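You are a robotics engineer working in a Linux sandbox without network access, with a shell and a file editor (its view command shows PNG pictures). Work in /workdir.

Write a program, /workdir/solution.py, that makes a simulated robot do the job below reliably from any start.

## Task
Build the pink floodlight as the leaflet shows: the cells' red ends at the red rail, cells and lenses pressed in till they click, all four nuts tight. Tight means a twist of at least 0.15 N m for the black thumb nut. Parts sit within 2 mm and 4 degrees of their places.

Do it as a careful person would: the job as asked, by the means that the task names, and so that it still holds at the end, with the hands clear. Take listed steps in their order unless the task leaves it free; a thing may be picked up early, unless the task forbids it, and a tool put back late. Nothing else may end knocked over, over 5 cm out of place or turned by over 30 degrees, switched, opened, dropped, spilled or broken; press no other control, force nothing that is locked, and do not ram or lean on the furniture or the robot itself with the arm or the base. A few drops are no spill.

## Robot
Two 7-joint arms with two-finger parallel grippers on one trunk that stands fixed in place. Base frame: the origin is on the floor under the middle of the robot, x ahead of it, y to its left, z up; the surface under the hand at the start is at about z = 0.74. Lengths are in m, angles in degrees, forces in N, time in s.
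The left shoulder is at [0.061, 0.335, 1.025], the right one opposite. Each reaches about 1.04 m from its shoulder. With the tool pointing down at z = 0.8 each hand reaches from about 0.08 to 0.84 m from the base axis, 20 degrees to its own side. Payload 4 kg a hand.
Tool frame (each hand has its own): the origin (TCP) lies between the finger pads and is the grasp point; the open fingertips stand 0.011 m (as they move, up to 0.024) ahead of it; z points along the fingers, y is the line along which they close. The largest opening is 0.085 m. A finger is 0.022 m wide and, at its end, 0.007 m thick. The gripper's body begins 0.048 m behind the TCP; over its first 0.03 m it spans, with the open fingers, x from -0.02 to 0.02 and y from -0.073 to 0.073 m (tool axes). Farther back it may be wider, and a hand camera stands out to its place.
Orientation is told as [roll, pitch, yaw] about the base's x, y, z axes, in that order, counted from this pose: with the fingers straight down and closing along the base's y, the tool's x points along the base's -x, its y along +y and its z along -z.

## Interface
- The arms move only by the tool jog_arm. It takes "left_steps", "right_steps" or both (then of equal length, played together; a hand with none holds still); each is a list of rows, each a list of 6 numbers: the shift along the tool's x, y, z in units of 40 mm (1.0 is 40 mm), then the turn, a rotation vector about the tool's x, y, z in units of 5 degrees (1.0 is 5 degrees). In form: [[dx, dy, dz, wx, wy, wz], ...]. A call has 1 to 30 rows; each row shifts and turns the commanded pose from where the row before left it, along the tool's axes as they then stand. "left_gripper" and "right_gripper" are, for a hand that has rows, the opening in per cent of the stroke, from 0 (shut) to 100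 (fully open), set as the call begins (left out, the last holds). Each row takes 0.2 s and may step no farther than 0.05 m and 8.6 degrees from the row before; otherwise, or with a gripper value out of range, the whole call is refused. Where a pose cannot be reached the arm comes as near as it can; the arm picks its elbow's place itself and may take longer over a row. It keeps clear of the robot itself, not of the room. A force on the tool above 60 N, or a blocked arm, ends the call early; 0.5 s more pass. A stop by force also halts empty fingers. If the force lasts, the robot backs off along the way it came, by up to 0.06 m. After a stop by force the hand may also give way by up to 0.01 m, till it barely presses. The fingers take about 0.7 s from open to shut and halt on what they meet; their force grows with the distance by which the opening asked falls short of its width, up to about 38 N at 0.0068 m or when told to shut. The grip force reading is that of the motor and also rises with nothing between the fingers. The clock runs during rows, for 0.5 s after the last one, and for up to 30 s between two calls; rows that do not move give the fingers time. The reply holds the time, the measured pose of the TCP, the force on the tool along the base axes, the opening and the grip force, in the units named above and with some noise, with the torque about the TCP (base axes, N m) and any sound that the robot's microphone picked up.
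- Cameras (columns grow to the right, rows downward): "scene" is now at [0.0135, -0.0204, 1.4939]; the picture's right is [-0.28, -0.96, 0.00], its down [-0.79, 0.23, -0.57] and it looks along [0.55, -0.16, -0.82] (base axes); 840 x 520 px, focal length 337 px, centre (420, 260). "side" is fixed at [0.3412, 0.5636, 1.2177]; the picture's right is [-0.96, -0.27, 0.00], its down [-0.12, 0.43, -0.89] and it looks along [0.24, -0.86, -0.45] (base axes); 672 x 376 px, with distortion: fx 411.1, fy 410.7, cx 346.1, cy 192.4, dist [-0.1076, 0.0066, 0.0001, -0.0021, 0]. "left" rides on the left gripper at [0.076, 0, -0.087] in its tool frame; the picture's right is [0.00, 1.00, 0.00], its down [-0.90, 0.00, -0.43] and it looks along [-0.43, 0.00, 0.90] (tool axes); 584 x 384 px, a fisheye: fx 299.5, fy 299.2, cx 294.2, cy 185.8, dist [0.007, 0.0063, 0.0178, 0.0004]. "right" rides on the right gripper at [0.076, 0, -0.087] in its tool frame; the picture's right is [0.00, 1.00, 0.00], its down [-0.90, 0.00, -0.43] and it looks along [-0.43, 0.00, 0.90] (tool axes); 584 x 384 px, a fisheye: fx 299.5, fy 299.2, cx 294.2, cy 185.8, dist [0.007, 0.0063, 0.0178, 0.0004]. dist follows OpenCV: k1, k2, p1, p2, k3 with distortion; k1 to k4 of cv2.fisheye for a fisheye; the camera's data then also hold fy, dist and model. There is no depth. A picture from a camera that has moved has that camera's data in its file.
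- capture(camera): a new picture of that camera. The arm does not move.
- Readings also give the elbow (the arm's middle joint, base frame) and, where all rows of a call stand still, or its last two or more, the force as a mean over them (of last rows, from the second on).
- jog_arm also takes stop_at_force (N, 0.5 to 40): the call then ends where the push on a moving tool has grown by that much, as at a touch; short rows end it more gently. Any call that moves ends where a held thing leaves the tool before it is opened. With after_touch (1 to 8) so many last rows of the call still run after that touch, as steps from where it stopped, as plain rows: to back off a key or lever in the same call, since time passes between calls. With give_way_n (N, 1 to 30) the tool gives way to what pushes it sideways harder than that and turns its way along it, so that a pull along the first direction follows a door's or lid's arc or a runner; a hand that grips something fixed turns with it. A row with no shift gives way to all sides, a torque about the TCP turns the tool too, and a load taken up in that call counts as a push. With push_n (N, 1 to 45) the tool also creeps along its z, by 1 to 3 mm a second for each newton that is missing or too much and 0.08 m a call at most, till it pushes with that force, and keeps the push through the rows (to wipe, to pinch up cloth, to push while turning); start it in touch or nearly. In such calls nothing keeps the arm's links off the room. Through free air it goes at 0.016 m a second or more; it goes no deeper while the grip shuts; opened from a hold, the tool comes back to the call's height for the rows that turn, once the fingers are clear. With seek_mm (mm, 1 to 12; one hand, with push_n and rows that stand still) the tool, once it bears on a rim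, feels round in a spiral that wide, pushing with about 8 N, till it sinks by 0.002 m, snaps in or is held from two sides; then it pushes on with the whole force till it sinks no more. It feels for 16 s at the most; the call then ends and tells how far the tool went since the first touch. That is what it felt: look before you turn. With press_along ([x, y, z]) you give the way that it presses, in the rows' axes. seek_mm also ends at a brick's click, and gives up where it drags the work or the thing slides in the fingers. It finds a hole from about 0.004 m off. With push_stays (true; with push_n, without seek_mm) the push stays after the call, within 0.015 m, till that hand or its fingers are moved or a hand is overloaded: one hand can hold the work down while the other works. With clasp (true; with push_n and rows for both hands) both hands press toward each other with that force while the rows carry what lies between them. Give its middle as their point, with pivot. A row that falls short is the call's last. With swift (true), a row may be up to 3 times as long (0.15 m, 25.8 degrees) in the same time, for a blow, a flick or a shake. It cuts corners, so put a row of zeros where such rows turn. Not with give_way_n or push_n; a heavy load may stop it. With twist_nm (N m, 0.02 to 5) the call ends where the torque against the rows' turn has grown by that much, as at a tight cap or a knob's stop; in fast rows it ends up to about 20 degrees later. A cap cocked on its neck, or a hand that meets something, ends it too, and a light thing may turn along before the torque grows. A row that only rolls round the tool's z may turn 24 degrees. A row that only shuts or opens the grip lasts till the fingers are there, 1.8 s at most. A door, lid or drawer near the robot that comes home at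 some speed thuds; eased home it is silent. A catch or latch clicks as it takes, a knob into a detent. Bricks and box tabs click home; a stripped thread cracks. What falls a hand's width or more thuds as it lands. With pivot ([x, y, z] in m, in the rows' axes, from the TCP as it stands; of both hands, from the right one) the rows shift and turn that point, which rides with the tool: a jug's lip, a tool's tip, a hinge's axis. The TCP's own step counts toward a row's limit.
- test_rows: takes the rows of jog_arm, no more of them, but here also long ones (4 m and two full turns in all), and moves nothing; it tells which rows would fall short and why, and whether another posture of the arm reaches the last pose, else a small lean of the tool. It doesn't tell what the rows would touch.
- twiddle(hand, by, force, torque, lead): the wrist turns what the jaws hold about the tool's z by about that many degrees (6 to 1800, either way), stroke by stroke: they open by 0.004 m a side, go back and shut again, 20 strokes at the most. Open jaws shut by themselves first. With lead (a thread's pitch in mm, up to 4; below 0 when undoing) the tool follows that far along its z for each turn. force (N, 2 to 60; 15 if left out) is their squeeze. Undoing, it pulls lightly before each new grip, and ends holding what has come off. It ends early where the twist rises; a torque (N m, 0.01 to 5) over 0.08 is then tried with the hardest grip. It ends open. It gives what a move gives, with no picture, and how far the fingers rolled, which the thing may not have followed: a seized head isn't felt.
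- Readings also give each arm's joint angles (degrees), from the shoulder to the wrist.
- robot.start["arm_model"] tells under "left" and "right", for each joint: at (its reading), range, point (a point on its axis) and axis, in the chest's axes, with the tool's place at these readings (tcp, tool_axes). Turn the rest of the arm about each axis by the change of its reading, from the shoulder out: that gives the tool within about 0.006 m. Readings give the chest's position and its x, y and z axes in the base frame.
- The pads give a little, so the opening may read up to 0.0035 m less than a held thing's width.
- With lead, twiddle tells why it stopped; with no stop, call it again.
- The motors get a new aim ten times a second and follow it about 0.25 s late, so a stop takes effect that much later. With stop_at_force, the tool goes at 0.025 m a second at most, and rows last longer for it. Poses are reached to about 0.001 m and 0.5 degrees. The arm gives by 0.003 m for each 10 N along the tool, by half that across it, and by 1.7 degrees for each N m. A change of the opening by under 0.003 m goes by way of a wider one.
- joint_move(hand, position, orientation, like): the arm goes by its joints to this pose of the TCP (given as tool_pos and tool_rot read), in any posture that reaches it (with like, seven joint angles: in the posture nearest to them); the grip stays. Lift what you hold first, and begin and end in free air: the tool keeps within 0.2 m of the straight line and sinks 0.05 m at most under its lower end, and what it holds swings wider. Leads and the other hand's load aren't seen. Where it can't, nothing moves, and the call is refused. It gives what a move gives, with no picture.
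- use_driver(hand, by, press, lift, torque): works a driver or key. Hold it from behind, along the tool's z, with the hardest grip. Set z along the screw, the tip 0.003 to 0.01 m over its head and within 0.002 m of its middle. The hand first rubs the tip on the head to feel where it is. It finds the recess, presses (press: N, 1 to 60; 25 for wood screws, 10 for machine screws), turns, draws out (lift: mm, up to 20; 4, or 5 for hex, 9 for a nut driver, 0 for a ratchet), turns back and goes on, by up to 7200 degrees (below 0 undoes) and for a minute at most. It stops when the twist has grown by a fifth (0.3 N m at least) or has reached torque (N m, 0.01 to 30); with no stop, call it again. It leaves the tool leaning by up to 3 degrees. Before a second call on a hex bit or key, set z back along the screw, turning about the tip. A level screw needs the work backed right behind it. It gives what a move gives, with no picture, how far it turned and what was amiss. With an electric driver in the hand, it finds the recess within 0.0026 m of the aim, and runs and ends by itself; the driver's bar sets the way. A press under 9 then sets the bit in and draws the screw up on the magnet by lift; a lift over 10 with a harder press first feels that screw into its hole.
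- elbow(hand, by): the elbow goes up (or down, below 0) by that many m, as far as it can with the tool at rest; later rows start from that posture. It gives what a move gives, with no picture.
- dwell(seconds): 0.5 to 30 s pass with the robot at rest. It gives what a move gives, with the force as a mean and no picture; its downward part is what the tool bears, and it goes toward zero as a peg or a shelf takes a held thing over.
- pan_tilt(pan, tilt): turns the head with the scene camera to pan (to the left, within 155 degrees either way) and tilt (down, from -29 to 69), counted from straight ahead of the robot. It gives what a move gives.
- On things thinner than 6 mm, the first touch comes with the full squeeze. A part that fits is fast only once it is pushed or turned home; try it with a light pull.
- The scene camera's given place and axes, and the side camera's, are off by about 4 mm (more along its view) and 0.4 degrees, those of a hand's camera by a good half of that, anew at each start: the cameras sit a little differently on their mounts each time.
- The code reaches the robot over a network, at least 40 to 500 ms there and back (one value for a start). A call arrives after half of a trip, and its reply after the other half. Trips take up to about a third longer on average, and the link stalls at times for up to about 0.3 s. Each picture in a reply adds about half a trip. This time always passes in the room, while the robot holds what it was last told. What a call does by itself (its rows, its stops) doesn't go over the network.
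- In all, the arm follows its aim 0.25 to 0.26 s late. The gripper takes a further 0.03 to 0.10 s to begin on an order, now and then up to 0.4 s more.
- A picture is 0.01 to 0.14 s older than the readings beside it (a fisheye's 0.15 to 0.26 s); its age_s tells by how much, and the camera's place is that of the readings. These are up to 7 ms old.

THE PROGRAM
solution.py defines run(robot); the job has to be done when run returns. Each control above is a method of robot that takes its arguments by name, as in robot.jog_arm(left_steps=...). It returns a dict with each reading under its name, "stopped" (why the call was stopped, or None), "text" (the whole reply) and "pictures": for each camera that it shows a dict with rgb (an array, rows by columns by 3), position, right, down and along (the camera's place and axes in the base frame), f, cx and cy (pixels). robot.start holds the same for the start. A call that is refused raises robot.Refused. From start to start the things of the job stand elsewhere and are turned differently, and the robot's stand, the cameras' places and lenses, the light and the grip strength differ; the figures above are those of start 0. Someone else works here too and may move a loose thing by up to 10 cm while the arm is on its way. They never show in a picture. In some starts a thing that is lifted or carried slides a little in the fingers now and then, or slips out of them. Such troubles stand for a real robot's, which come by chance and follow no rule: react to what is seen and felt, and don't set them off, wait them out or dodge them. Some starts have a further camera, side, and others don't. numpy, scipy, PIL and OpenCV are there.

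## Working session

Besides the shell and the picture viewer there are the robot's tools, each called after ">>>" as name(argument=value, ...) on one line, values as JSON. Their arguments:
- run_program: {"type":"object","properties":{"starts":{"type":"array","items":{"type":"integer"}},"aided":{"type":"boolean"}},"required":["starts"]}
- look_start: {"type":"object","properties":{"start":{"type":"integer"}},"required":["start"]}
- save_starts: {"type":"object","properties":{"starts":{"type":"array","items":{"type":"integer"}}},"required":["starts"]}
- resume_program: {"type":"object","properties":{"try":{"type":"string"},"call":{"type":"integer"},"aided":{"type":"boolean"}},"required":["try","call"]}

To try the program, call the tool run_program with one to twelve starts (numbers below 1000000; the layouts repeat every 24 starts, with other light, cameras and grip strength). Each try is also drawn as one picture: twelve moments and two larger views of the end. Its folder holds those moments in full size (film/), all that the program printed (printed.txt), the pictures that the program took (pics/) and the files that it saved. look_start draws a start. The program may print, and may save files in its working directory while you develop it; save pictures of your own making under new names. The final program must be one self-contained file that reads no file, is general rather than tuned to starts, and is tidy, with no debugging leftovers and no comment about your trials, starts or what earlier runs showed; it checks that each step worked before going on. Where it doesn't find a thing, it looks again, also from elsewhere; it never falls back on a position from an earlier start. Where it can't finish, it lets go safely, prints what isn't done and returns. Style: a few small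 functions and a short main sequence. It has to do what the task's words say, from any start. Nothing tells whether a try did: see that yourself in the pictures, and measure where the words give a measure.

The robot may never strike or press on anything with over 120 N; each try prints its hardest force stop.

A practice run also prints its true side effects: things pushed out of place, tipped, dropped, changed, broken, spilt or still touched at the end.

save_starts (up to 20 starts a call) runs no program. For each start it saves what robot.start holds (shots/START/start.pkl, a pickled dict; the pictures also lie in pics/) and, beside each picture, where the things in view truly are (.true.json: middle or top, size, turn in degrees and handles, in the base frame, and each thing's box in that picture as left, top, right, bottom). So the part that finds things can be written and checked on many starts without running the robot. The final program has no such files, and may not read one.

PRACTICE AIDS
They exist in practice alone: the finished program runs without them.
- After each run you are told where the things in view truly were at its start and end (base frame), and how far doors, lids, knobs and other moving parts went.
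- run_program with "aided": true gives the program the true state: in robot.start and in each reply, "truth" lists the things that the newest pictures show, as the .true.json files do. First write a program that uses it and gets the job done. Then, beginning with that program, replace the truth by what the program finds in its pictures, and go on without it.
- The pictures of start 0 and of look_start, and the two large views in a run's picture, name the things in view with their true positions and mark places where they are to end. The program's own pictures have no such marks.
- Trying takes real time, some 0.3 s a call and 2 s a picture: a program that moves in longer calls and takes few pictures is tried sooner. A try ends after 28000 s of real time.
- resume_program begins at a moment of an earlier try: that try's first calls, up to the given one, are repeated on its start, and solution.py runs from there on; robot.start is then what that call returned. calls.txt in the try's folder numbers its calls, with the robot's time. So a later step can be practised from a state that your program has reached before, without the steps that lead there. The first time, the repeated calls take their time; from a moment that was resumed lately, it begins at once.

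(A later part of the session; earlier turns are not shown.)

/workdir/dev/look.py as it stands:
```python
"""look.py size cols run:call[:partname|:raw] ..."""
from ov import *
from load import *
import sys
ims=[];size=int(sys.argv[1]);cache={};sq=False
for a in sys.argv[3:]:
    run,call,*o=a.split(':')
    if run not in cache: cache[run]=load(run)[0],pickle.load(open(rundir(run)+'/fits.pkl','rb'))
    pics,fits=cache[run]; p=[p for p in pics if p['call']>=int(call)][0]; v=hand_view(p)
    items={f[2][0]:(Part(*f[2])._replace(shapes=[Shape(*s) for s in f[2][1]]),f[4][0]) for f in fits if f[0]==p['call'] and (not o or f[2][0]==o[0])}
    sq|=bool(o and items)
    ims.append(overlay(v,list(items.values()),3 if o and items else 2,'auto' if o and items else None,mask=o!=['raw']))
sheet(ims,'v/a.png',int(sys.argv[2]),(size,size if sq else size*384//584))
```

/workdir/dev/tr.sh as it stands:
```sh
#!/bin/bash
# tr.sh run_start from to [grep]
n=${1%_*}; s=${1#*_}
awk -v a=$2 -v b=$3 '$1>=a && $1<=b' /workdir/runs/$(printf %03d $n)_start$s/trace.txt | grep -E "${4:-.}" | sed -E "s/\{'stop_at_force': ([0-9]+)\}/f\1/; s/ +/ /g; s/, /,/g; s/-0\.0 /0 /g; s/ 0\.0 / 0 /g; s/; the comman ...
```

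>>> run_program(starts=[0,2,6,8,9,10,11,14,15,16,17,19], aided=true)

```text
start 0: the program ran to its end; ended at 809 s after 469 calls; force stops 0; side effects: none; picture: runs/022_start0/film.png
truly, at the start (base frame, m): floodlight case middle [0.683, -0.193, 0.775], turned -90.0 degrees; lamp board middle [0.528, -0.495, 0.748], turned 178.0 degrees; pink filter middle [0.72, -0.426, 0.746], turned -92.0 degrees; front frame middle [0.711, 0.03, 0.751], turned -86.0 degrees; lithium cell middle [0.483, 0.124, 0.749], turned -128.0 degrees; lithium cell middle [0.582, 0.067, 0.759], turned 91.0 degrees; lithium cell middle [0.49, 0.013, 0.749], turned 53.0 degrees; lamp lens middle [0.492, -0.092, 0.749], turned 11.0 degrees; lamp lens middle [0.471, -0.289, 0.749], turned -162.0 degrees; lamp lens middle [0.472, -0.186, 0.749], turned -113.0 degrees; lamp lens middle [0.557, -0.064, 0.749], turned -95.0 degrees; lamp lens middle [0.547, -0.123, 0.749], turned 150.0 degrees; lamp lens middle [0.578, -0.223, 0.749], turned -78.0 degrees; black thumb nut middle [0.485, -0.238, 0.748], turned -116.0 degrees; black thumb nut middle [0.479, -0.351, 0.748], turned -104.0 degrees; black thumb nut middle [0.622, -0.337, 0.748], turned -64.0 degrees
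truly, at the end (base frame, m): floodlight case middle [0.682, -0.194, 0.775], turned -90.0 degrees; lamp board middle [0.682, -0.194, 0.776], turned -90.0 degrees; pink filter middle [0.682, -0.195, 0.796], turned 90.0 degrees; front frame middle [0.683, -0.194, 0.807], turned -90.0 degrees; lithium cell middle [0.682, -0.156, 0.757], turned -90.0 degrees; lithium cell middle [0.682, -0.194, 0.757], turned -90.0 degrees; lithium cell middle [0.682, -0.232, 0.757], turned -90.0 degrees; lamp lens middle [0.706, -0.194, 0.779], turned -14.0 degrees; lamp lens middle [0.706, -0.234, 0.779], turned -177.0 degrees; lamp lens middle [0.658, -0.154, 0.779], turned -139.0 degrees; lamp lens middle [0.706, -0.154, 0.779], turned -126.0 degrees; lamp lens middle [0.658, -0.234, 0.779], turned 79.0 degrees; lamp lens middle [0.658, -0.194, 0.779], turned -91.0 degrees; black thumb nut middle [0.485, -0.238, 0.748], turned -125.0 degrees; black thumb nut middle [0.479, -0.351, 0.748], turned -104.0 degrees; black thumb nut middle [0.622, -0.337, 0.748], turned -64.0 degrees
322 the case is not where it was; trying again
366 the case is not where it was; trying again
388 the case is not where it was; trying again
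410 the case is not where it was; trying again
432 the case is not where it was; trying again
454 the case is not where it was; trying again
463 Stopped: a nut could not be fitted
467 Not done: 3 x nut to fit, 4 x nut to tighten
real 1861 cpu 38

start 2: the program ran to its end; ended at 1013 s after 523 calls; force stops 0; side effects: none; picture: runs/022_start2/film.png
truly, at the start (base frame, m): floodlight case middle [0.721, -0.022, 0.775], turned -80.0 degrees; lamp board middle [0.571, -0.35, 0.748], turned -24.0 degrees; pink filter middle [0.753, -0.27, 0.746], turned -43.0 degrees; front frame middle [0.747, 0.214, 0.751], turned -83.0 degrees; lithium cell middle [0.523, 0.3, 0.749], turned -20.0 degrees; lithium cell middle [0.619, 0.234, 0.759], turned 90.0 degrees; lithium cell middle [0.619, 0.192, 0.759], turned -90.0 degrees; lamp lens middle [0.553, 0.134, 0.749], turned -37.0 degrees; lamp lens middle [0.531, 0.081, 0.749], turned -89.0 degrees; lamp lens middle [0.483, -0.111, 0.749], turned -153.0 degrees; lamp lens middle [0.535, 0.008, 0.749], turned 111.0 degrees; lamp lens middle [0.58, 0.06, 0.749], turned -39.0 degrees; lamp lens middle [0.635, -0.098, 0.749], turned -97.0 degrees; black thumb nut middle [0.529, -0.064, 0.748], turned -90.0 degrees; black thumb nut middle [0.521, -0.175, 0.748], turned -116.0 degrees; black thumb nut middle [0.587, -0.064, 0.748], turned -90.0 degrees
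truly, at the end (base frame, m): floodlight case middle [0.721, -0.02, 0.775], turned -80.0 degrees; lamp board middle [0.721, -0.02, 0.776], turned -80.0 degrees; pink filter middle [0.721, -0.02, 0.796], turned -80.0 degrees; front frame middle [0.72, -0.02, 0.807], turned -80.0 degrees; lithium cell middle [0.728, -0.058, 0.757], turned -80.0 degrees; lithium cell middle [0.715, 0.017, 0.757], turned -80.0 degrees; lithium cell middle [0.721, -0.02, 0.757], turned -80.0 degrees; lamp lens middle [0.752, -0.055, 0.779], turned -69.0 degrees; lamp lens middle [0.691, 0.016, 0.779], turned -52.0 degrees; lamp lens middle [0.698, -0.024, 0.779], turned -141.0 degrees; lamp lens middle [0.745, -0.015, 0.779], turned 98.0 degrees; lamp lens middle [0.705, -0.063, 0.779], turned -72.0 degrees; lamp lens middle [0.738, 0.024, 0.779], turned -68.0 degrees; black thumb nut middle [0.694, -0.112, 0.809], turned -110.0 degrees; black thumb nut middle [0.665, 0.057, 0.809], turned -153.0 degrees; black thumb nut middle [0.777, -0.098, 0.809], turned -145.0 degrees
362 the nut does not go into its place; trying again
522 The floodlight is built.
real 2420 cpu 38

start 6: the program ran to its end; ended at 885 s after 503 calls; force stops 0; side effects: none; picture: runs/022_start6/film.png
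truly, at the start (base frame, m): floodlight case middle [0.719, -0.087, 0.775], turned -90.0 degrees; lamp board middle [0.579, -0.349, 0.748], turned -93.0 degrees; pink filter middle [0.761, -0.322, 0.746], turned -87.0 degrees; front frame middle [0.764, 0.182, 0.751], turned -103.0 degrees; lithium cell middle [0.53, 0.233, 0.749], turned 158.0 degrees; lithium cell middle [0.619, 0.163, 0.759], turned 90.0 degrees; lithium cell middle [0.619, 0.121, 0.759], turned -90.0 degrees; lamp lens middle [0.473, 0.081, 0.749], turned -50.0 degrees; lamp lens middle [0.556, 0.043, 0.749], turned -106.0 degrees; lamp lens middle [0.533, -0.054, 0.749], turned -68.0 degrees; lamp lens middle [0.658, 0.06, 0.749], turned -128.0 degrees; lamp lens middle [0.552, -0.125, 0.749], turned -82.0 degrees; lamp lens middle [0.598, -0.059, 0.749], turned -99.0 degrees; black thumb nut middle [0.516, -0.189, 0.748], turned 19.0 degrees; black thumb nut middle [0.481, -0.141, 0.748], turned -159.0 degrees; black thumb nut middle [0.642, -0.188, 0.748], turned -66.0 degrees
truly, at the end (base frame, m): floodlight case middle [0.72, -0.087, 0.775], turned -90.0 degrees; lamp board middle [0.721, -0.087, 0.776], turned -90.0 degrees; pink filter middle [0.72, -0.088, 0.796], turned 90.0 degrees; front frame middle [0.721, -0.087, 0.807], turned -90.0 degrees; lithium cell middle [0.72, -0.125, 0.757], turned -90.0 degrees; lithium cell middle [0.721, -0.049, 0.758], turned -90.0 degrees; lithium cell middle [0.72, -0.087, 0.757], turned -90.0 degrees; lamp lens middle [0.697, -0.127, 0.779], turned -87.0 degrees; lamp lens middle [0.745, -0.127, 0.779], turned -146.0 degrees; lamp lens middle [0.697, -0.087, 0.779], turned -101.0 degrees; lamp lens middle [0.745, -0.087, 0.779], turned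 170.0 degrees; lamp lens middle [0.697, -0.047, 0.779], turned -100.0 degrees; lamp lens middle [0.745, -0.047, 0.779], turned -126.0 degrees; black thumb nut middle [0.516, -0.189, 0.748], turned 19.0 degrees; black thumb nut middle [0.509, 0.006, 0.748], turned -150.0 degrees; black thumb nut middle [0.642, -0.188, 0.748], turned -66.0 degrees
142 the lens is no longer where it was; trying again
361 the case is not where it was; trying again
422 the case is not where it was; trying again
444 the case is not where it was; trying again
466 the case is not where it was; trying again
488 the case is not where it was; trying again
497 Stopped: a nut could not be fitted
501 Not done: 3 x nut to fit, 4 x nut to tighten
real 1948 cpu 43

start 8: the program ran to its end; ended at 826 s after 515 calls; force stops 0; side effects: none; picture: runs/022_start8/film.png
truly, at the start (base frame, m): floodlight case middle [0.683, -0.123, 0.775], turned -90.0 degrees; lamp board middle [0.569, -0.343, 0.748], turned -111.0 degrees; pink filter middle [0.732, -0.358, 0.746], turned -105.0 degrees; front frame middle [0.722, 0.13, 0.751], turned -92.0 degrees; lithium cell middle [0.511, 0.243, 0.749], turned 133.0 degrees; lithium cell middle [0.593, 0.13, 0.759], turned 89.0 degrees; lithium cell middle [0.505, 0.05, 0.749], turned 34.0 degrees; lamp lens middle [0.488, -0.011, 0.749], turned 39.0 degrees; lamp lens middle [0.446, -0.037, 0.749], turned -180.0 degrees; lamp lens middle [0.452, -0.099, 0.749], turned -92.0 degrees; lamp lens middle [0.508, -0.086, 0.749], turned -85.0 degrees; lamp lens middle [0.551, -0.025, 0.749], turned -125.0 degrees; lamp lens middle [0.583, -0.101, 0.749], turned -64.0 degrees; black thumb nut middle [0.474, -0.174, 0.748], turned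 -83.0 degrees; black thumb nut middle [0.501, -0.25, 0.748], turned -117.0 degrees; black thumb nut middle [0.537, -0.181, 0.748], turned -105.0 degrees
truly, at the end (base frame, m): floodlight case middle [0.686, -0.119, 0.775], turned -90.0 degrees; lamp board middle [0.686, -0.118, 0.776], turned -90.0 degrees; pink filter middle [0.686, -0.118, 0.796], turned -90.0 degrees; front frame middle [0.687, -0.118, 0.807], turned -90.0 degrees; lithium cell middle [0.686, -0.081, 0.757], turned -90.0 degrees; lithium cell middle [0.686, -0.119, 0.757], turned -90.0 degrees; lithium cell middle [0.686, -0.157, 0.757], turned -90.0 degrees; lamp lens middle [0.71, -0.118, 0.779], turned -7.0 degrees; lamp lens middle [0.662, -0.118, 0.779], turned -176.0 degrees; lamp lens middle [0.662, -0.078, 0.779], turned -90.0 degrees; lamp lens middle [0.71, -0.078, 0.779], turned -107.0 degrees; lamp lens middle [0.71, -0.158, 0.779], turned -154.0 degrees; lamp lens middle [0.662, -0.158, 0.779], turned -75.0 degrees; black thumb nut middle [0.474, -0.174, 0.748], turned -83.0 degrees; black thumb nut middle [0.501, -0.25, 0.748], turned -117.0 degrees; black thumb nut middle [0.538, -0.181, 0.748], turned -86.0 degrees
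141 the board does not go into its place; trying again
412 the case is not where it was; trying again
434 the case is not where it was; trying again
456 the case is not where it was; trying again
478 the case is not where it was; trying again
500 the case is not where it was; trying again
509 Stopped: a nut could not be fitted
513 Not done: 3 x nut to fit, 4 x nut to tighten
real 2034 cpu 43

start 9: the program ran to its end; ended at 838 s after 529 calls; force stops 0; side effects: none; picture: runs/022_start9/film.png
truly, at the start (base frame, m): floodlight case middle [0.683, -0.048, 0.775], turned -95.0 degrees; lamp board middle [0.567, -0.369, 0.748], turned 157.0 degrees; pink filter middle [0.723, -0.277, 0.746], turned -90.0 degrees; front frame middle [0.743, 0.216, 0.751], turned -93.0 degrees; lithium cell middle [0.472, 0.289, 0.749], turned -15.0 degrees; lithium cell middle [0.476, 0.101, 0.749], turned -91.0 degrees; lithium cell middle [0.589, 0.175, 0.759], turned -95.0 degrees; lamp lens middle [0.444, 0.044, 0.749], turned 173.0 degrees; lamp lens middle [0.502, 0.033, 0.749], turned -94.0 degrees; lamp lens middle [0.483, -0.05, 0.749], turned -156.0 degrees; lamp lens middle [0.628, 0.1, 0.749], turned -67.0 degrees; lamp lens middle [0.55, 0.055, 0.749], turned -92.0 degrees; lamp lens middle [0.568, -0.042, 0.749], turned -56.0 degrees; black thumb nut middle [0.472, -0.117, 0.748], turned -60.0 degrees; black thumb nut middle [0.494, -0.22, 0.748], turned -60.0 degrees; black thumb nut middle [0.554, -0.117, 0.748], turned -89.0 degrees
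truly, at the end (base frame, m): floodlight case middle [0.683, -0.051, 0.775], turned -95.0 degrees; lamp board middle [0.683, -0.051, 0.776], turned -95.0 degrees; pink filter middle [0.683, -0.052, 0.796], turned -95.0 degrees; front frame middle [0.743, 0.216, 0.751], turned -93.0 degrees; lithium cell middle [0.687, -0.013, 0.757], turned -96.0 degrees; lithium cell middle [0.68, -0.089, 0.757], turned -95.0 degrees; lithium cell middle [0.683, -0.051, 0.758], turned -95.0 degrees; lamp lens middle [0.662, -0.009, 0.779], turned -178.0 degrees; lamp lens middle [0.659, -0.049, 0.779], turned -129.0 degrees; lamp lens middle [0.655, -0.089, 0.779], turned 169.0 degrees; lamp lens middle [0.707, -0.053, 0.779], turned -132.0 degrees; lamp lens middle [0.703, -0.093, 0.779], turned -142.0 degrees; lamp lens middle [0.71, -0.014, 0.779], turned -84.0 degrees; black thumb nut middle [0.472, -0.117, 0.748], turned -60.0 degrees; black thumb nut middle [0.494, -0.22, 0.748], turned -60.0 degrees; black thumb nut middle [0.554, -0.117, 0.748], turned -89.0 degrees
328 no frame was found within reach; trying again
376 no frame was found within reach; trying again
424 no frame was found within reach; trying again
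472 no frame was found within reach; trying again
520 no frame was found within reach; trying again
523 Stopped: a frame could not be fitted
527 Not done: 1 x frame to fit, 4 x nut to fit, 4 x nut to tighten
real 2094 cpu 67

start 10: the program ran to its end; ended at 791 s after 445 calls; force stops 0; side effects: none; picture: runs/022_start10/film.png
truly, at the start (base frame, m): floodlight case middle [0.719, -0.158, 0.775], turned -90.0 degrees; lamp board middle [0.588, -0.477, 0.748], turned -101.0 degrees; pink filter middle [0.759, -0.383, 0.746], turned -90.0 degrees; front frame middle [0.749, 0.079, 0.751], turned -72.0 degrees; lithium cell middle [0.622, 0.242, 0.749], turned -30.0 degrees; lithium cell middle [0.512, 0.052, 0.749], turned 77.0 degrees; lithium cell middle [0.625, 0.054, 0.759], turned -84.0 degrees; lamp lens middle [0.561, -0.061, 0.749], turned -135.0 degrees; lamp lens middle [0.519, -0.091, 0.749], turned -75.0 degrees; lamp lens middle [0.498, -0.161, 0.749], turned -85.0 degrees; lamp lens middle [0.58, -0.011, 0.749], turned 154.0 degrees; lamp lens middle [0.618, -0.063, 0.749], turned -160.0 degrees; lamp lens middle [0.595, -0.11, 0.749], turned -83.0 degrees; black thumb nut middle [0.517, -0.209, 0.748], turned 105.0 degrees; black thumb nut middle [0.549, -0.335, 0.748], turned -6.0 degrees; black thumb nut middle [0.6, -0.243, 0.748], turned -114.0 degrees
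truly, at the end (base frame, m): floodlight case middle [0.721, -0.157, 0.775], turned -89.0 degrees; lamp board middle [0.721, -0.158, 0.776], turned 91.0 degrees; pink filter middle [0.721, -0.158, 0.796], turned 91.0 degrees; front frame middle [0.721, -0.158, 0.807], turned -90.0 degrees; lithium cell middle [0.721, -0.119, 0.757], turned -89.0 degrees; lithium cell middle [0.721, -0.195, 0.757], turned -90.0 degrees; lithium cell middle [0.721, -0.157, 0.758], turned -90.0 degrees; lamp lens middle [0.745, -0.197, 0.779], turned -168.0 degrees; lamp lens middle [0.745, -0.157, 0.779], turned -102.0 degrees; lamp lens middle [0.697, -0.158, 0.779], turned -95.0 degrees; lamp lens middle [0.697, -0.198, 0.779], turned 129.0 degrees; lamp lens middle [0.744, -0.117, 0.779], turned 171.0 degrees; lamp lens middle [0.696, -0.118, 0.779], turned -156.0 degrees; black thumb nut middle [0.517, -0.209, 0.748], turned 105.0 degrees; black thumb nut middle [0.549, -0.335, 0.748], turned -6.0 degrees; black thumb nut middle [0.764, -0.243, 0.815], turned -116.0 degrees
342 the case is not where it was; trying again
364 the case is not where it was; trying again
386 the case is not where it was; trying again
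408 the case is not where it was; trying again
430 the case is not where it was; trying again
439 Stopped: a nut could not be fitted
443 Not done: 3 x nut to fit, 4 x nut to tighten
real 1801 cpu 38

start 11: the program ran to its end; ended at 574 s after 355 calls; force stops 0; side effects: none; picture: runs/022_start11/film.png
truly, at the start (base frame, m): floodlight case middle [0.683, 0.019, 0.775], turned -90.0 degrees; lamp board middle [0.547, -0.298, 0.748], turned 42.0 degrees; pink filter middle [0.723, -0.206, 0.746], turned -90.0 degrees; front frame middle [0.723, 0.244, 0.751], turned -90.0 degrees; lithium cell middle [0.614, 0.375, 0.749], turned 26.0 degrees; lithium cell middle [0.483, 0.304, 0.749], turned 117.0 degrees; lithium cell middle [0.499, 0.216, 0.749], turned -162.0 degrees; lamp lens middle [0.492, 0.143, 0.749], turned -117.0 degrees; lamp lens middle [0.467, 0.075, 0.749], turned 88.0 degrees; lamp lens middle [0.46, -0.01, 0.749], turned -96.0 degrees; lamp lens middle [0.603, 0.15, 0.749], turned -73.0 degrees; lamp lens middle [0.549, 0.126, 0.749], turned 50.0 degrees; lamp lens middle [0.595, -0.059, 0.749], turned -72.0 degrees; black thumb nut middle [0.519, -0.154, 0.748], turned -41.0 degrees; black thumb nut middle [0.454, -0.073, 0.748], turned 176.0 degrees; black thumb nut middle [0.517, -0.043, 0.748], turned -101.0 degrees
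truly, at the end (base frame, m): floodlight case middle [0.691, 0.041, 0.775], turned -92.0 degrees; lamp board middle [0.547, -0.299, 0.748], turned 42.0 degrees; pink filter middle [0.723, -0.206, 0.746], turned -90.0 degrees; front frame middle [0.723, 0.244, 0.751], turned -90.0 degrees; lithium cell middle [0.691, 0.041, 0.757], turned 88.0 degrees; lithium cell middle [0.692, 0.079, 0.757], turned 88.0 degrees; lithium cell middle [0.69, 0.003, 0.757], turned -92.0 degrees; lamp lens middle [0.492, 0.143, 0.749], turned -117.0 degrees; lamp lens middle [0.467, 0.075, 0.749], turned 88.0 degrees; lamp lens middle [0.46, -0.01, 0.749], turned -96.0 degrees; lamp lens middle [0.603, 0.15, 0.749], turned -73.0 degrees; lamp lens middle [0.549, 0.126, 0.749], turned 50.0 degrees; lamp lens middle [0.595, -0.059, 0.749], turned -72.0 degrees; black thumb nut middle [0.519, -0.154, 0.748], turned -41.0 degrees; black thumb nut middle [0.454, -0.073, 0.748], turned 176.0 degrees; black thumb nut middle [0.517, -0.043, 0.748], turned -101.0 degrees
42 the cell is no longer where it was; trying again
152 the board does not go into its place; trying again
202 the board does not go into its place; trying again
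248 the board does not go into its place; trying again
294 the board does not go into its place; trying again
340 the board does not go into its place; trying again
349 Stopped: a board could not be fitted
353 Not done: 1 x board to fit, 6 x lens to fit, 1 x filter to fit, 1 x frame to fit, 4 x nut to fit, 4 x nut to tighten
real 1567 cpu 43

start 14: the program ran to its end; ended at 959 s after 521 calls; force stops 0; side effects: none; picture: runs/022_start14/film.png
truly, at the start (base frame, m): floodlight case middle [0.719, -0.016, 0.775], turned -90.0 degrees; lamp board middle [0.603, -0.261, 0.748], turned -92.0 degrees; pink filter middle [0.76, -0.243, 0.746], turned -91.0 degrees; front frame middle [0.744, 0.216, 0.751], turned -93.0 degrees; lithium cell middle [0.601, 0.333, 0.749], turned -37.0 degrees; lithium cell middle [0.521, 0.256, 0.749], turned 115.0 degrees; lithium cell middle [0.629, 0.171, 0.759], turned -91.0 degrees; lamp lens middle [0.525, 0.173, 0.749], turned 97.0 degrees; lamp lens middle [0.56, 0.056, 0.749], turned -56.0 degrees; lamp lens middle [0.504, 0.025, 0.749], turned -56.0 degrees; lamp lens middle [0.581, 0.098, 0.749], turned -93.0 degrees; lamp lens middle [0.62, 0.076, 0.749], turned 138.0 degrees; lamp lens middle [0.586, 0.002, 0.749], turned -68.0 degrees; black thumb nut middle [0.516, -0.054, 0.748], turned 32.0 degrees; black thumb nut middle [0.519, -0.135, 0.748], turned 27.0 degrees; black thumb nut middle [0.555, -0.088, 0.748], turned -85.0 degrees
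truly, at the end (base frame, m): floodlight case middle [0.719, -0.015, 0.775], turned -86.0 degrees; lamp board middle [0.72, -0.015, 0.776], turned -86.0 degrees; pink filter middle [0.72, -0.015, 0.796], turned -86.0 degrees; front frame middle [0.718, -0.015, 0.807], turned -86.0 degrees; lithium cell middle [0.717, 0.023, 0.757], turned -86.0 degrees; lithium cell middle [0.722, -0.053, 0.757], turned -87.0 degrees; lithium cell middle [0.719, -0.015, 0.757], turned -86.0 degrees; lamp lens middle [0.698, -0.056, 0.779], turned 92.0 degrees; lamp lens middle [0.746, -0.053, 0.779], turned -85.0 degrees; lamp lens middle [0.741, 0.027, 0.779], turned -26.0 degrees; lamp lens middle [0.744, -0.013, 0.779], turned -139.0 degrees; lamp lens middle [0.693, 0.023, 0.779], turned 171.0 degrees; lamp lens middle [0.696, -0.017, 0.779], turned -97.0 degrees; black thumb nut middle [0.683, -0.104, 0.809], turned -18.0 degrees; black thumb nut middle [0.672, 0.068, 0.809], turned 11.0 degrees; black thumb nut middle [0.756, 0.073, 0.809], turned -76.0 degrees
46 a part slipped out of the left hand; trying again
62 a part slipped out of the left hand; trying again
520 The floodlight is built.
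real 2529 cpu 47

start 15: the program ran to its end; ended at 941 s after 512 calls; force stops 0; side effects: none; picture: runs/022_start15/film.png
truly, at the start (base frame, m): floodlight case middle [0.683, -0.052, 0.775], turned -90.0 degrees; lamp board middle [0.553, -0.3, 0.748], turned 144.0 degrees; pink filter middle [0.742, -0.289, 0.746], turned -46.0 degrees; front frame middle [0.732, 0.214, 0.751], turned -99.0 degrees; lithium cell middle [0.529, 0.265, 0.749], turned 122.0 degrees; lithium cell middle [0.486, 0.169, 0.749], turned 104.0 degrees; lithium cell middle [0.593, 0.154, 0.759], turned -90.0 degrees; lamp lens middle [0.47, 0.086, 0.749], turned -39.0 degrees; lamp lens middle [0.483, 0.028, 0.749], turned -61.0 degrees; lamp lens middle [0.449, -0.028, 0.749], turned 90.0 degrees; lamp lens middle [0.51, -0.013, 0.749], turned -109.0 degrees; lamp lens middle [0.525, 0.064, 0.749], turned -64.0 degrees; lamp lens middle [0.562, -0.033, 0.749], turned -121.0 degrees; black thumb nut middle [0.479, -0.074, 0.748], turned -64.0 degrees; black thumb nut middle [0.455, -0.176, 0.748], turned -132.0 degrees; black thumb nut middle [0.584, -0.196, 0.748], turned -82.0 degrees
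truly, at the end (base frame, m): floodlight case middle [0.68, -0.051, 0.775], turned -91.0 degrees; lamp board middle [0.68, -0.05, 0.776], turned -92.0 degrees; pink filter middle [0.68, -0.05, 0.796], turned 88.0 degrees; front frame middle [0.679, -0.051, 0.807], turned -91.0 degrees; lithium cell middle [0.681, -0.013, 0.757], turned -90.0 degrees; lithium cell middle [0.679, -0.088, 0.757], turned -92.0 degrees; lithium cell middle [0.68, -0.05, 0.757], turned -91.0 degrees; lamp lens middle [0.655, -0.09, 0.779], turned -90.0 degrees; lamp lens middle [0.656, -0.05, 0.779], turned -90.0 degrees; lamp lens middle [0.703, -0.091, 0.779], turned 86.0 degrees; lamp lens middle [0.705, -0.011, 0.779], turned -150.0 degrees; lamp lens middle [0.704, -0.051, 0.779], turned -110.0 degrees; lamp lens middle [0.657, -0.01, 0.779], turned -156.0 degrees; black thumb nut middle [0.724, 0.035, 0.809], turned -84.0 degrees; black thumb nut middle [0.64, 0.036, 0.809], turned 168.0 degrees; black thumb nut middle [0.72, -0.137, 0.809], turned -134.0 degrees
46 a part slipped out of the right hand; trying again
511 The floodlight is built.
real 2421 cpu 43

start 16: the program ran to its end; ended at 1035 s after 579 calls; force stops 0; side effects: none; picture: runs/022_start16/film.png
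truly, at the start (base frame, m): floodlight case middle [0.683, -0.123, 0.775], turned -90.0 degrees; lamp board middle [0.577, -0.43, 0.748], turned -43.0 degrees; pink filter middle [0.723, -0.348, 0.746], turned -90.0 degrees; front frame middle [0.723, 0.123, 0.751], turned -83.0 degrees; lithium cell middle [0.52, 0.208, 0.749], turned -53.0 degrees; lithium cell middle [0.484, 0.091, 0.749], turned 42.0 degrees; lithium cell middle [0.58, 0.1, 0.759], turned -96.0 degrees; lamp lens middle [0.477, -0.01, 0.749], turned -60.0 degrees; lamp lens middle [0.456, -0.059, 0.749], turned 145.0 degrees; lamp lens middle [0.468, -0.167, 0.749], turned -104.0 degrees; lamp lens middle [0.586, 0.002, 0.749], turned -58.0 degrees; lamp lens middle [0.532, -0.053, 0.749], turned -79.0 degrees; lamp lens middle [0.512, -0.143, 0.749], turned -72.0 degrees; black thumb nut middle [0.523, -0.322, 0.748], turned 6.0 degrees; black thumb nut middle [0.532, -0.222, 0.748], turned 121.0 degrees; black thumb nut middle [0.55, -0.172, 0.748], turned -75.0 degrees
truly, at the end (base frame, m): floodlight case middle [0.686, -0.127, 0.775], turned -89.0 degrees; lamp board middle [0.686, -0.127, 0.776], turned 91.0 degrees; pink filter middle [0.686, -0.127, 0.796], turned 91.0 degrees; front frame middle [0.686, -0.126, 0.807], turned -89.0 degrees; lithium cell middle [0.686, -0.089, 0.757], turned 91.0 degrees; lithium cell middle [0.687, -0.165, 0.757], turned -90.0 degrees; lithium cell middle [0.686, -0.127, 0.757], turned -90.0 degrees; lamp lens middle [0.661, -0.087, 0.779], turned -29.0 degrees; lamp lens middle [0.71, -0.167, 0.779], turned 145.0 degrees; lamp lens middle [0.71, -0.127, 0.779], turned -131.0 degrees; lamp lens middle [0.662, -0.167, 0.779], turned -86.0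 degrees; lamp lens middle [0.662, -0.127, 0.779], turned -104.0 degrees; lamp lens middle [0.709, -0.087, 0.779], turned -100.0 degrees; black thumb nut middle [0.643, -0.041, 0.809], turned -17.0 degrees; black thumb nut middle [0.727, -0.04, 0.809], turned 124.0 degrees; black thumb nut middle [0.729, -0.212, 0.809], turned -81.0 degrees
46 a part slipped out of the right hand; trying again
106 the case is not where it was; trying again
150 a part slipped out of the right hand; trying again
162 the cell is no longer where it was; trying again
578 The floodlight is built.
real 2504 cpu 59

start 17: the program ran to its end; ended at 924 s after 506 calls; force stops 0; side effects: none; picture: runs/022_start17/film.png
truly, at the start (base frame, m): floodlight case middle [0.683, -0.052, 0.775], turned -90.0 degrees; lamp board middle [0.567, -0.318, 0.748], turned -84.0 degrees; pink filter middle [0.717, -0.294, 0.746], turned -86.0 degrees; front frame middle [0.723, 0.173, 0.751], turned -90.0 degrees; lithium cell middle [0.559, 0.296, 0.749], turned -161.0 degrees; lithium cell middle [0.486, 0.219, 0.749], turned 154.0 degrees; lithium cell middle [0.51, 0.117, 0.749], turned -168.0 degrees; lamp lens middle [0.449, 0.07, 0.749], turned -116.0 degrees; lamp lens middle [0.479, 0.032, 0.749], turned -87.0 degrees; lamp lens middle [0.463, -0.026, 0.749], turned 22.0 degrees; lamp lens middle [0.594, 0.063, 0.749], turned 48.0 degrees; lamp lens middle [0.513, -0.005, 0.749], turned -78.0 degrees; lamp lens middle [0.589, -0.139, 0.749], turned -94.0 degrees; black thumb nut middle [0.491, -0.072, 0.748], turned 61.0 degrees; black thumb nut middle [0.461, -0.123, 0.748], turned -170.0 degrees; black thumb nut middle [0.53, -0.114, 0.748], turned -86.0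 degrees
truly, at the end (base frame, m): floodlight case middle [0.683, -0.052, 0.775], turned -89.0 degrees; lamp board middle [0.683, -0.053, 0.776], turned 91.0 degrees; pink filter middle [0.683, -0.052, 0.796], turned 91.0 degrees; front frame middle [0.682, -0.052, 0.807], turned -89.0 degrees; lithium cell middle [0.683, -0.052, 0.757], turned -89.0 degrees; lithium cell middle [0.684, -0.09, 0.757], turned -89.0 degrees; lithium cell middle [0.682, -0.014, 0.757], turned -89.0 degrees; lamp lens middle [0.706, -0.012, 0.779], turned -113.0 degrees; lamp lens middle [0.66, -0.093, 0.779], turned -110.0 degrees; lamp lens middle [0.707, -0.052, 0.779], turned -13.0 degrees; lamp lens middle [0.708, -0.092, 0.779], turned 48.0 degrees; lamp lens middle [0.658, -0.013, 0.779], turned -110.0 degrees; lamp lens middle [0.659, -0.053, 0.779], turned -115.0 degrees; black thumb nut middle [0.723, 0.034, 0.809], turned 63.0 degrees; black thumb nut middle [0.639, 0.033, 0.809], turned 180.0 degrees; black thumb nut middle [0.726, -0.137, 0.809], turned -122.0 degrees
505 The floodlight is built.
real 2461 cpu 38

start 19: the program ran to its end; ended at 707 s after 473 calls; force stops 0; side effects: none; picture: runs/022_start19/film.png
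truly, at the start (base frame, m): floodlight case middle [0.683, -0.123, 0.775], turned -90.0 degrees; lamp board middle [0.547, -0.427, 0.748], turned -79.0 degrees; pink filter middle [0.723, -0.348, 0.746], turned -90.0 degrees; front frame middle [0.712, 0.11, 0.751], turned -85.0 degrees; lithium cell middle [0.614, 0.287, 0.749], turned -120.0 degrees; lithium cell middle [0.493, 0.064, 0.749], turned -157.0 degrees; lithium cell middle [0.583, 0.085, 0.759], turned -90.0 degrees; lamp lens middle [0.457, 0.004, 0.749], turned 28.0 degrees; lamp lens middle [0.461, -0.065, 0.749], turned -108.0 degrees; lamp lens middle [0.492, -0.1, 0.749], turned -86.0 degrees; lamp lens middle [0.531, -0.021, 0.749], turned -44.0 degrees; lamp lens middle [0.56, -0.05, 0.749], turned 171.0 degrees; lamp lens middle [0.605, -0.179, 0.749], turned -119.0 degrees; black thumb nut middle [0.457, -0.187, 0.748], turned -102.0 degrees; black thumb nut middle [0.501, -0.255, 0.748], turned 25.0 degrees; black thumb nut middle [0.512, -0.173, 0.748], turned -59.0 degrees
truly, at the end (base frame, m): floodlight case middle [0.687, -0.12, 0.775], turned -89.0 degrees; lamp board middle [0.687, -0.12, 0.776], turned 91.0 degrees; pink filter middle [0.687, -0.12, 0.796], turned 91.0 degrees; front frame middle [0.688, -0.12, 0.807], turned -89.0 degrees; lithium cell middle [0.687, -0.083, 0.757], turned -89.0 degrees; lithium cell middle [0.688, -0.159, 0.757], turned -90.0 degrees; lithium cell middle [0.687, -0.12, 0.757], turned -89.0 degrees; lamp lens middle [0.663, -0.121, 0.779], turned 34.0 degrees; lamp lens middle [0.663, -0.081, 0.779], turned -113.0 degrees; lamp lens middle [0.712, -0.16, 0.779], turned -109.0 degrees; lamp lens middle [0.711, -0.08, 0.779], turned -67.0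 degrees; lamp lens middle [0.711, -0.12, 0.779], turned 127.0 degrees; lamp lens middle [0.664, -0.161, 0.779], turned -126.0 degrees; black thumb nut middle [0.457, -0.187, 0.748], turned -102.0 degrees; black thumb nut middle [0.501, -0.255, 0.748], turned 25.0 degrees; black thumb nut middle [0.511, -0.173, 0.748], turned -52.0 degrees
370 the case is not where it was; trying again
392 the case is not where it was; trying again
414 the case is not where it was; trying again
436 the case is not where it was; trying again
458 the case is not where it was; trying again
467 Stopped: a nut could not be fitted
471 Not done: 3 x nut to fit, 4 x nut to tighten
real 1850 cpu 40
```

```bash
cd /workdir
dev/tr.sh 22_0 300 366 'fit|TAKE|PRINT|lower' | cut -c1-150; cd dev; python look.py 480 2 22_0:365 22_0:321 22_6:421 22_8:411
```

```text
300 fit regard frame 682.5 -193.8 823.4 | 0 -0.1 -180.0 q 0.69 d [-0.1 -0. -0. ] TRUE 682 -194 823 y0 t0
300 fit regard frame 682.5 -193.8 823.4 | 0 -0.1 -180.0 q 0.70 d [-0.1 -0. -0. ] TRUE 682 -194 823 y0 t0
302 lower True 0.1
307 fit track case 682.5 -193.9 740.0 | -0.1 0 0 q 0.96 d [0.4 0.5 0. ] TRUE 682 -194 740 y0 t0
307 fit seen_in_place frame 682.5 -193.9 796.0 | -0.1 0 0 q 0.96 d [0. 0. 0.] TRUE 683 -194 796 y0 t0
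313 fit examine nut 484.6 -237.7 740.0 | 0 0 -1.7 q 0.98 d [ 0. -0.2 0. ] TRUE 485 -238 740 y-26 t0
315 fit take nut 484.7 -237.6 740.0 | 0 0 11.9 q 0.84 d [ 0.1 0.1 -0. ] TRUE 485 -238 740 y-26 t0
318 TAKE nut right cost 0.6 gap 0.0248 real 1427
320 fit regard nut 723.9 -280.1 833.2 | -0.1 0.1 -0.1 q 0.63 d [-0.5 -0.1 -0.1] TRUE 724 -280 833 y-37 t0
320 fit regard nut 722.7 -280.1 832.4 | -0.1 4.3 -0.1 q 0.51 d [-1.8 -0.1 -0.9] TRUE 724 -280 833 y-37 t0
320 fit track case 682.3 -194.2 740.0 | 0 0.0 0 q 0.51 d [-0.1 -0.3 0. ] TRUE 682 -194 740 y0 t0
322 fit regard nut 724.1 -279.9 823.1 | 0 0.2 0 q 0.78 d [-0. -0.1 -0.1] TRUE 725 -280 823 y-37 t0
322 fit regard nut 722.4 -279.9 822.0 | 0 5.1 0 q 0.55 d [-1.7 -0.1 -1.1] TRUE 725 -280 823 y-37 t0
322 fit track case 681.9 -194.0 740.0 | 0.1 0 0 q 0.49 d [-0.5 0.2 0. ] TRUE 682 -194 740 y0 t0
322 PRINT the case is not where it was; trying again
331 fit track case 682.7 -194.0 740.0 | 0 0 0 q 0.97 d [0.4 0.2 0. ] TRUE 682 -194 740 y0 t0
337 fit examine nut 579.8 -306.7 740.0 | 0 0.0 -3.4 q 0.97 d [0.1 0.1 0. ] TRUE 622 -337 740 y26 t0
339 fit take nut 579.9 -306.7 740.0 | 0 0 -172.3 q 0.84 d [ 0.1 -0. -0. ] TRUE 622 -337 740 y26 t0
342 TAKE nut right cost 0 gap 0.0249 real 1512
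344 fit regard nut 723.9 -279.7 833.8 | 0.1 -0.1 179.9 q 0.60 d [-0.2 -0.1 -0.1] TRUE 622 -337 740 y26 t0
344 fit regard nut 722.2 -279.7 832.7 | 0.1 -5.3 179.9 q 0.47 d [-1.9 -0.2 -1.2] TRUE 622 -337 740 y26 t0
344 fit track case 682.4 -194.0 740.0 | 0 0.0 0 q 0.60 d [-0.3 -0. 0. ] TRUE 682 -194 740 y0 t0
346 fit regard nut 724.1 -280.1 823.1 | 0.1 -0.2 179.8 q 0.70 d [ 0. -0.1 -0.1] TRUE 622 -337 740 y26 t0
346 fit regard nut 722.7 -280.1 822.2 | 0.1 -4.5 179.9 q 0.46 d [-1.4 -0.1 -0.9] TRUE 622 -337 740 y26 t0
346 fit track case 682.1 -194.1 740.0 | 0.1 0 0.1 q 0.56 d [-0.4 -0.1 0. ] TRUE 682 -194 740 y0 t0
348 lower True 0.2
353 fit track case 682.5 -193.8 740.0 | -0.1 0 0 q 0.96 d [0.5 0.3 0. ] TRUE 682 -194 740 y0 t0
353 fit seen_in_place nut 724.5 -280.0 807.0 | 0 0 -0.7 q 0.85 d [-0. -0.3 0. ] TRUE 622 -337 740 y26 t0
359 fit examine nut 484.8 -238.1 740.0 | 0 0 4.4 q 0.97 d [ 0.1 -0. 0. ] TRUE 485 -238 740 y-24 t0
361 fit take nut 484.8 -238.1 740.0 | 0 0 -143.3 q 0.92 d [-0. -0. -0.] TRUE 485 -238 740 y-24 t0
364 TAKE nut right cost 1.4 gap 0.0242 real 1589
366 fit regard nut 724.1 -107.8 834.1 | 0.1 -0.2 -165.0 q 0.71 d [-0.3 -0.1 -0.1] TRUE 724 -108 834 y-46 t0
366 fit regard nut 722.8 -108.4 833.3 | 0.1 -5.4 -165.1 q 0.61 d [-1.6 -0.6 -0.9] TRUE 724 -108 834 y-46 t0
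366 fit track case 682.5 -193.5 740.0 | -0.1 0 -0.2 q 0.45 d [-0. 0.2 0. ] TRUE 682 -194 740 y0 t0
366 PRINT the case is not where it was; trying againTraceback (most recent call last):
  File "/workdir/dev/look.py", line 13, in <module>
    sheet(ims,'v/a.png',int(sys.argv[2]),(size,size if sq else size*384//584))
    ~~~~~^^^^^^^^^^^^^^^^^^^^^^^^^^^^^^^^^^^^^^^^^^^^^^^^^^^^^^^^^^^^^^^^^^^^^
  File "/workdir/dev/ov.py", line 27, in sheet
    S.save(out)
    ~~~~~~^^^^^
    fp = builtins.open(filename, "w+b")
FileNotFoundError: [Errno 2] No such file or directory: 'v/a.png'
```

View /workdir/v/a.png

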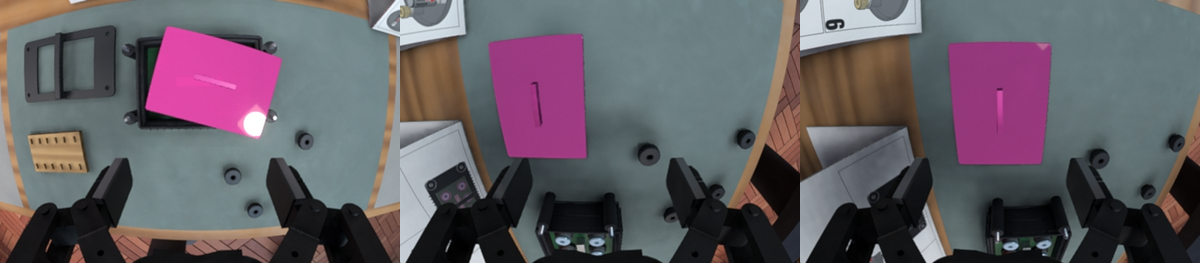

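```bash
cd /workdir && cat dev/ov.py; python dev/look.py 584 2 22_0:366 22_0:322 22_6:422 22_8:412
```

```text
from sol import *
from PIL import Image
def overlay(view, items, scale=2, box=None, reach=1.5, mask=True):
    im=cv2.resize(np.uint8(view.rgb),None,fx=scale,fy=scale,interpolation=cv2.INTER_CUBIC)
    S=lambda p:tuple(np.int32(np.round((np.clip(p,-5000,5000)+.5)*scale-.5)).tolist())
    if mask:
        cs,_=cv2.findContours(cv2.resize(view.hidden,None,fx=scale,fy=scale,interpolation=cv2.INTER_NEAREST),cv2.RETR_LIST,cv2.CHAIN_APPROX_NONE)
        cv2.drawContours(im,cs,-1,(255,160,0),1)
    allp=[]
    for part,T in items:
        for sh in part.shapes:
            px=view.pixels(view.outline(apply(T,sh.points))[1]); allp.append(px)
            if sh.traced:
                for p in px: cv2.circle(im,S(p),0,(0,255,255),-1)
        for e in find_edges(view,part,T,reach):
            for p,m in zip(e.pixels,misfit(e,T)): cv2.circle(im,S(p),1,(0,255,0) if abs(m)<1 else (255,0,0),-1)
    if box=='auto':
        p=np.vstack(allp); c=(p.min(0)+p.max(0))/2; h=max((p.max(0)-p.min(0)).max()*.65,30)
        box=(c[0]-h,c[1]-h,c[0]+h,c[1]+h)
    im=Image.fromarray(im)
    if box is not None: im=im.crop([int(b*scale) for b in box])
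    return im
def sheet(ims,out,cols,size=None):
    if size: ims=[i.resize(size,Image.LANCZOS) for i in ims]
    w,h=ims[0].size; S=Image.new('RGB',(w*cols,h*-(-len(ims)//cols)))
    for i,m in enumerate(ims): S.paste(m,(i%cols*w,i//cols*h))
    S.save(out)
def show(T): return '%7.1f %7.1f %6.1f |'%tuple(T[:3,3]*1000)+' %.1f %.1f %.1f'%tuple(Rotation.from_matrix(T[:3,:3]).as_euler('xyz',degrees=True))
N={'floodlight case':assembly({k:[] for k in SEAT}),'lamp board':BOARD,'pink filter':FILTER,'front frame':FRAME,'lithium cell':CELL,'lamp lens':LENS,'black thumb nut':NUT}
MOUNT0=np.array([[0, -0.9026, -0.4305, 0.076], [1, 0, 0, 0], [0, -0.4305, 0.9026, -0.087], [0, 0, 0, 1]])
def hand_view(p):
    r=p['read']; n=p['cam']; mount=p.get('mount',MOUNT0)
    if n=='scene': return View(p,camera_pose(p))
    tool=pose(np.add(r[n+'_tool_pos'],p.get('origin',0)),*r[n+'_tool_rot'][::-1])@np.diag([-1,1,-1,1.])
    v=View(p,tool@mount,tool); v.hide([apply(tool,b) for b in gripper_bodies(r[n+'_finger_gap'])]); return v
```

View /workdir/v/a.png

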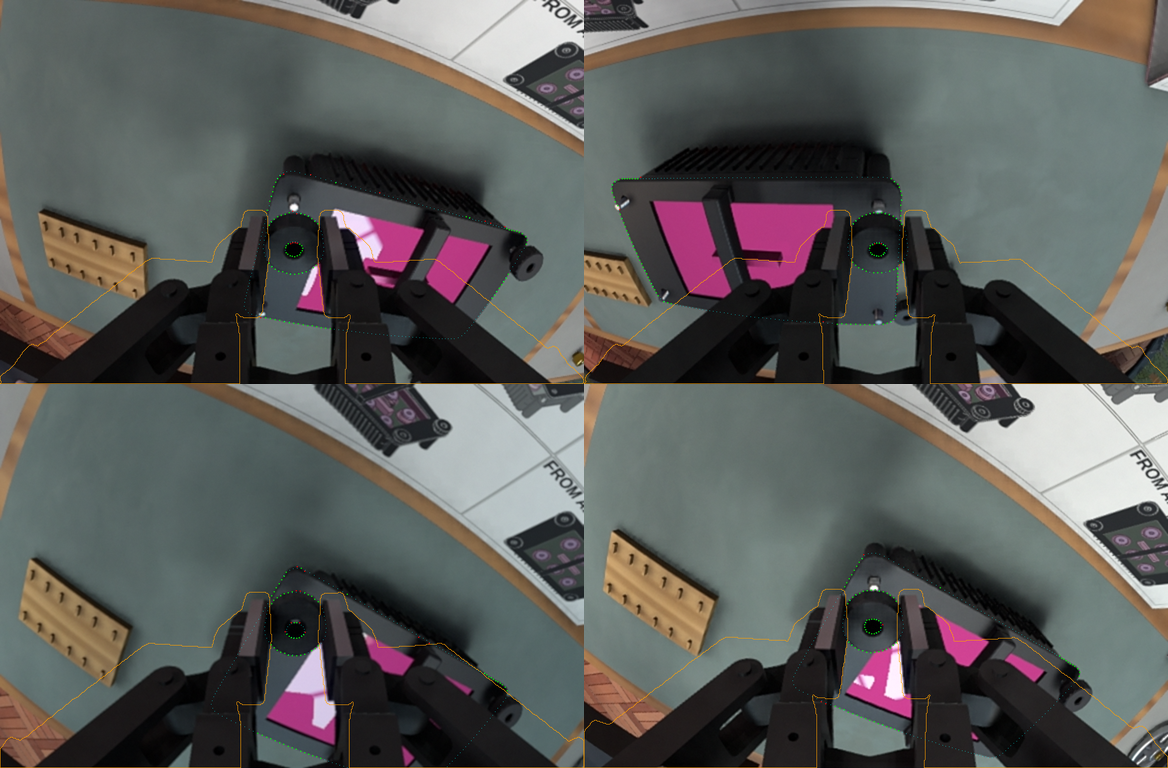

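```bash
cd /workdir && dev/tr.sh 22_2 325 362 'fit (regard|track)|TAKE|PRINT|lower|jog' | awk '!(/fit regard/ && seen[$1]++)' | cut -c1-150
```

```text
325 fit track case 722.1 -21.8 740.0 | 0 0 11.7 q 1.00 d [0.5 0.1 0. ] TRUE 722 -22 740 y11 t0
335 jog l t 547.7 f5 [0.6144,-0.1541,0.7662] [-0.2,9.1,174.4] F [0.4,-0.2,0.3] M 0.01 g 0.0364 
336 TAKE nut left cost 1.5 gap 0.0244 real 1441
338 fit regard nut 745.8 72.7 833.6 | -0.5 -0.1 162.2 q 0.72 d [ 0.2 -0.3 0. ] TRUE 781 -99 807 y-7 t0
338 fit track case 722.7 -22.2 740.0 | 0 0.0 11.5 q 0.71 d [ 0.6 -0.4 0. ] TRUE 722 -22 740 y11 t0
340 fit regard nut 748.2 73.4 821.3 | -0.5 -0.2 161.6 q 0.80 d [ 0. -0. -0.] TRUE 781 -99 807 y-7 t0
340 fit track case 722.7 -21.8 740.0 | 0 0 11.4 q 0.69 d [-0.1 0.4 0. ] TRUE 722 -22 740 y11 t0
342 jog l t 558.0 f4 [0.7472,0.0737,0.8365] [-0.4,9.2,161.6] F [-0.5,0.7,1.0] M 0.02 g 0.0244 STOP
342 lower False 3.3
344 fit regard nut 748.4 72.9 822.2 | -0.5 -0.1 161.6 q 0.78 d [-0.1 -0. -0. ] TRUE 781 -99 807 y-7 t0
344 fit track case 722.7 -21.9 740.0 | 0 0 11.5 q 0.71 d [ 0.1 -0.1 0. ] TRUE 722 -22 740 y11 t0
346 jog l t 562.6 f4 [0.747,0.0736,0.8365] [-0.5,9.2,161.6] F [-1.3,0.6,0.7] M 0.01 g 0.0244 STOP
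346 lower False 3.3
348 fit regard nut 750.5 72.0 822.4 | -0.6 -0.4 161.6 q 0.75 d [-0. 0. -0.] TRUE 781 -99 807 y-7 t0
348 fit track case 722.9 -21.8 740.0 | 0 0 11.5 q 0.73 d [ 0.2 0.1 -0. ] TRUE 722 -22 740 y11 t0
350 jog l t 567.4 f4 [0.7464,0.072,0.8358] [-0.1,9.7,161.6] F [-0.5,-0.2,0.2] M -0.01 g 0.0244 STOP
350 lower False 2.6
352 fit regard nut 748.3 72.5 823.0 | -0.2 0.1 161.5 q 0.78 d [-0. 0. -0.] TRUE 781 -99 807 y-7 t0
352 fit track case 722.6 -22.5 740.0 | 0 0.0 11.4 q 0.75 d [-0.3 -0.7 0. ] TRUE 722 -22 740 y11 t0
354 jog l t 572.2 f4 [0.7482,0.0732,0.8363] [-0.1,9.7,161.6] F [0.2,0.5,-0.1] M -0.04 g 0.0244 STOP
354 lower False 3.0
356 fit regard nut 748.7 71.7 822.5 | -0.2 -0.1 161.5 q 0.78 d [ 0. 0.1 -0. ] TRUE 781 -99 807 y-7 t0
356 fit track case 722.5 -21.9 740.0 | 0 0.0 11.5 q 0.69 d [-0.1 0.6 0. ] TRUE 722 -22 740 y11 t0
358 jog l t 577.1 f4 [0.7466,0.0744,0.8364] [-0.1,10.0,161.6] F [-0.7,-0.5,0.7] M 0 g 0.0244 STOP
358 lower False 3.1
360 fit regard nut 748.8 72.5 822.2 | -0.2 0 161.4 q 0.78 d [-0.1 -0. -0. ] TRUE 781 -99 807 y-7 t0
360 fit track case 722.7 -22.0 740.0 | 0 0 11.4 q 0.67 d [ 0.2 -0.1 0. ] TRUE 722 -22 740 y11 t0
362 jog l t 581.8 f4 [0.7481,0.0723,0.8365] [-0.1,10.0,161.6] F [0.0,-0.1,-0.1] M 0.02 g 0.0244 STOP
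362 lower False 3.2
362 PRINT the nut does not go into its place; trying again
```

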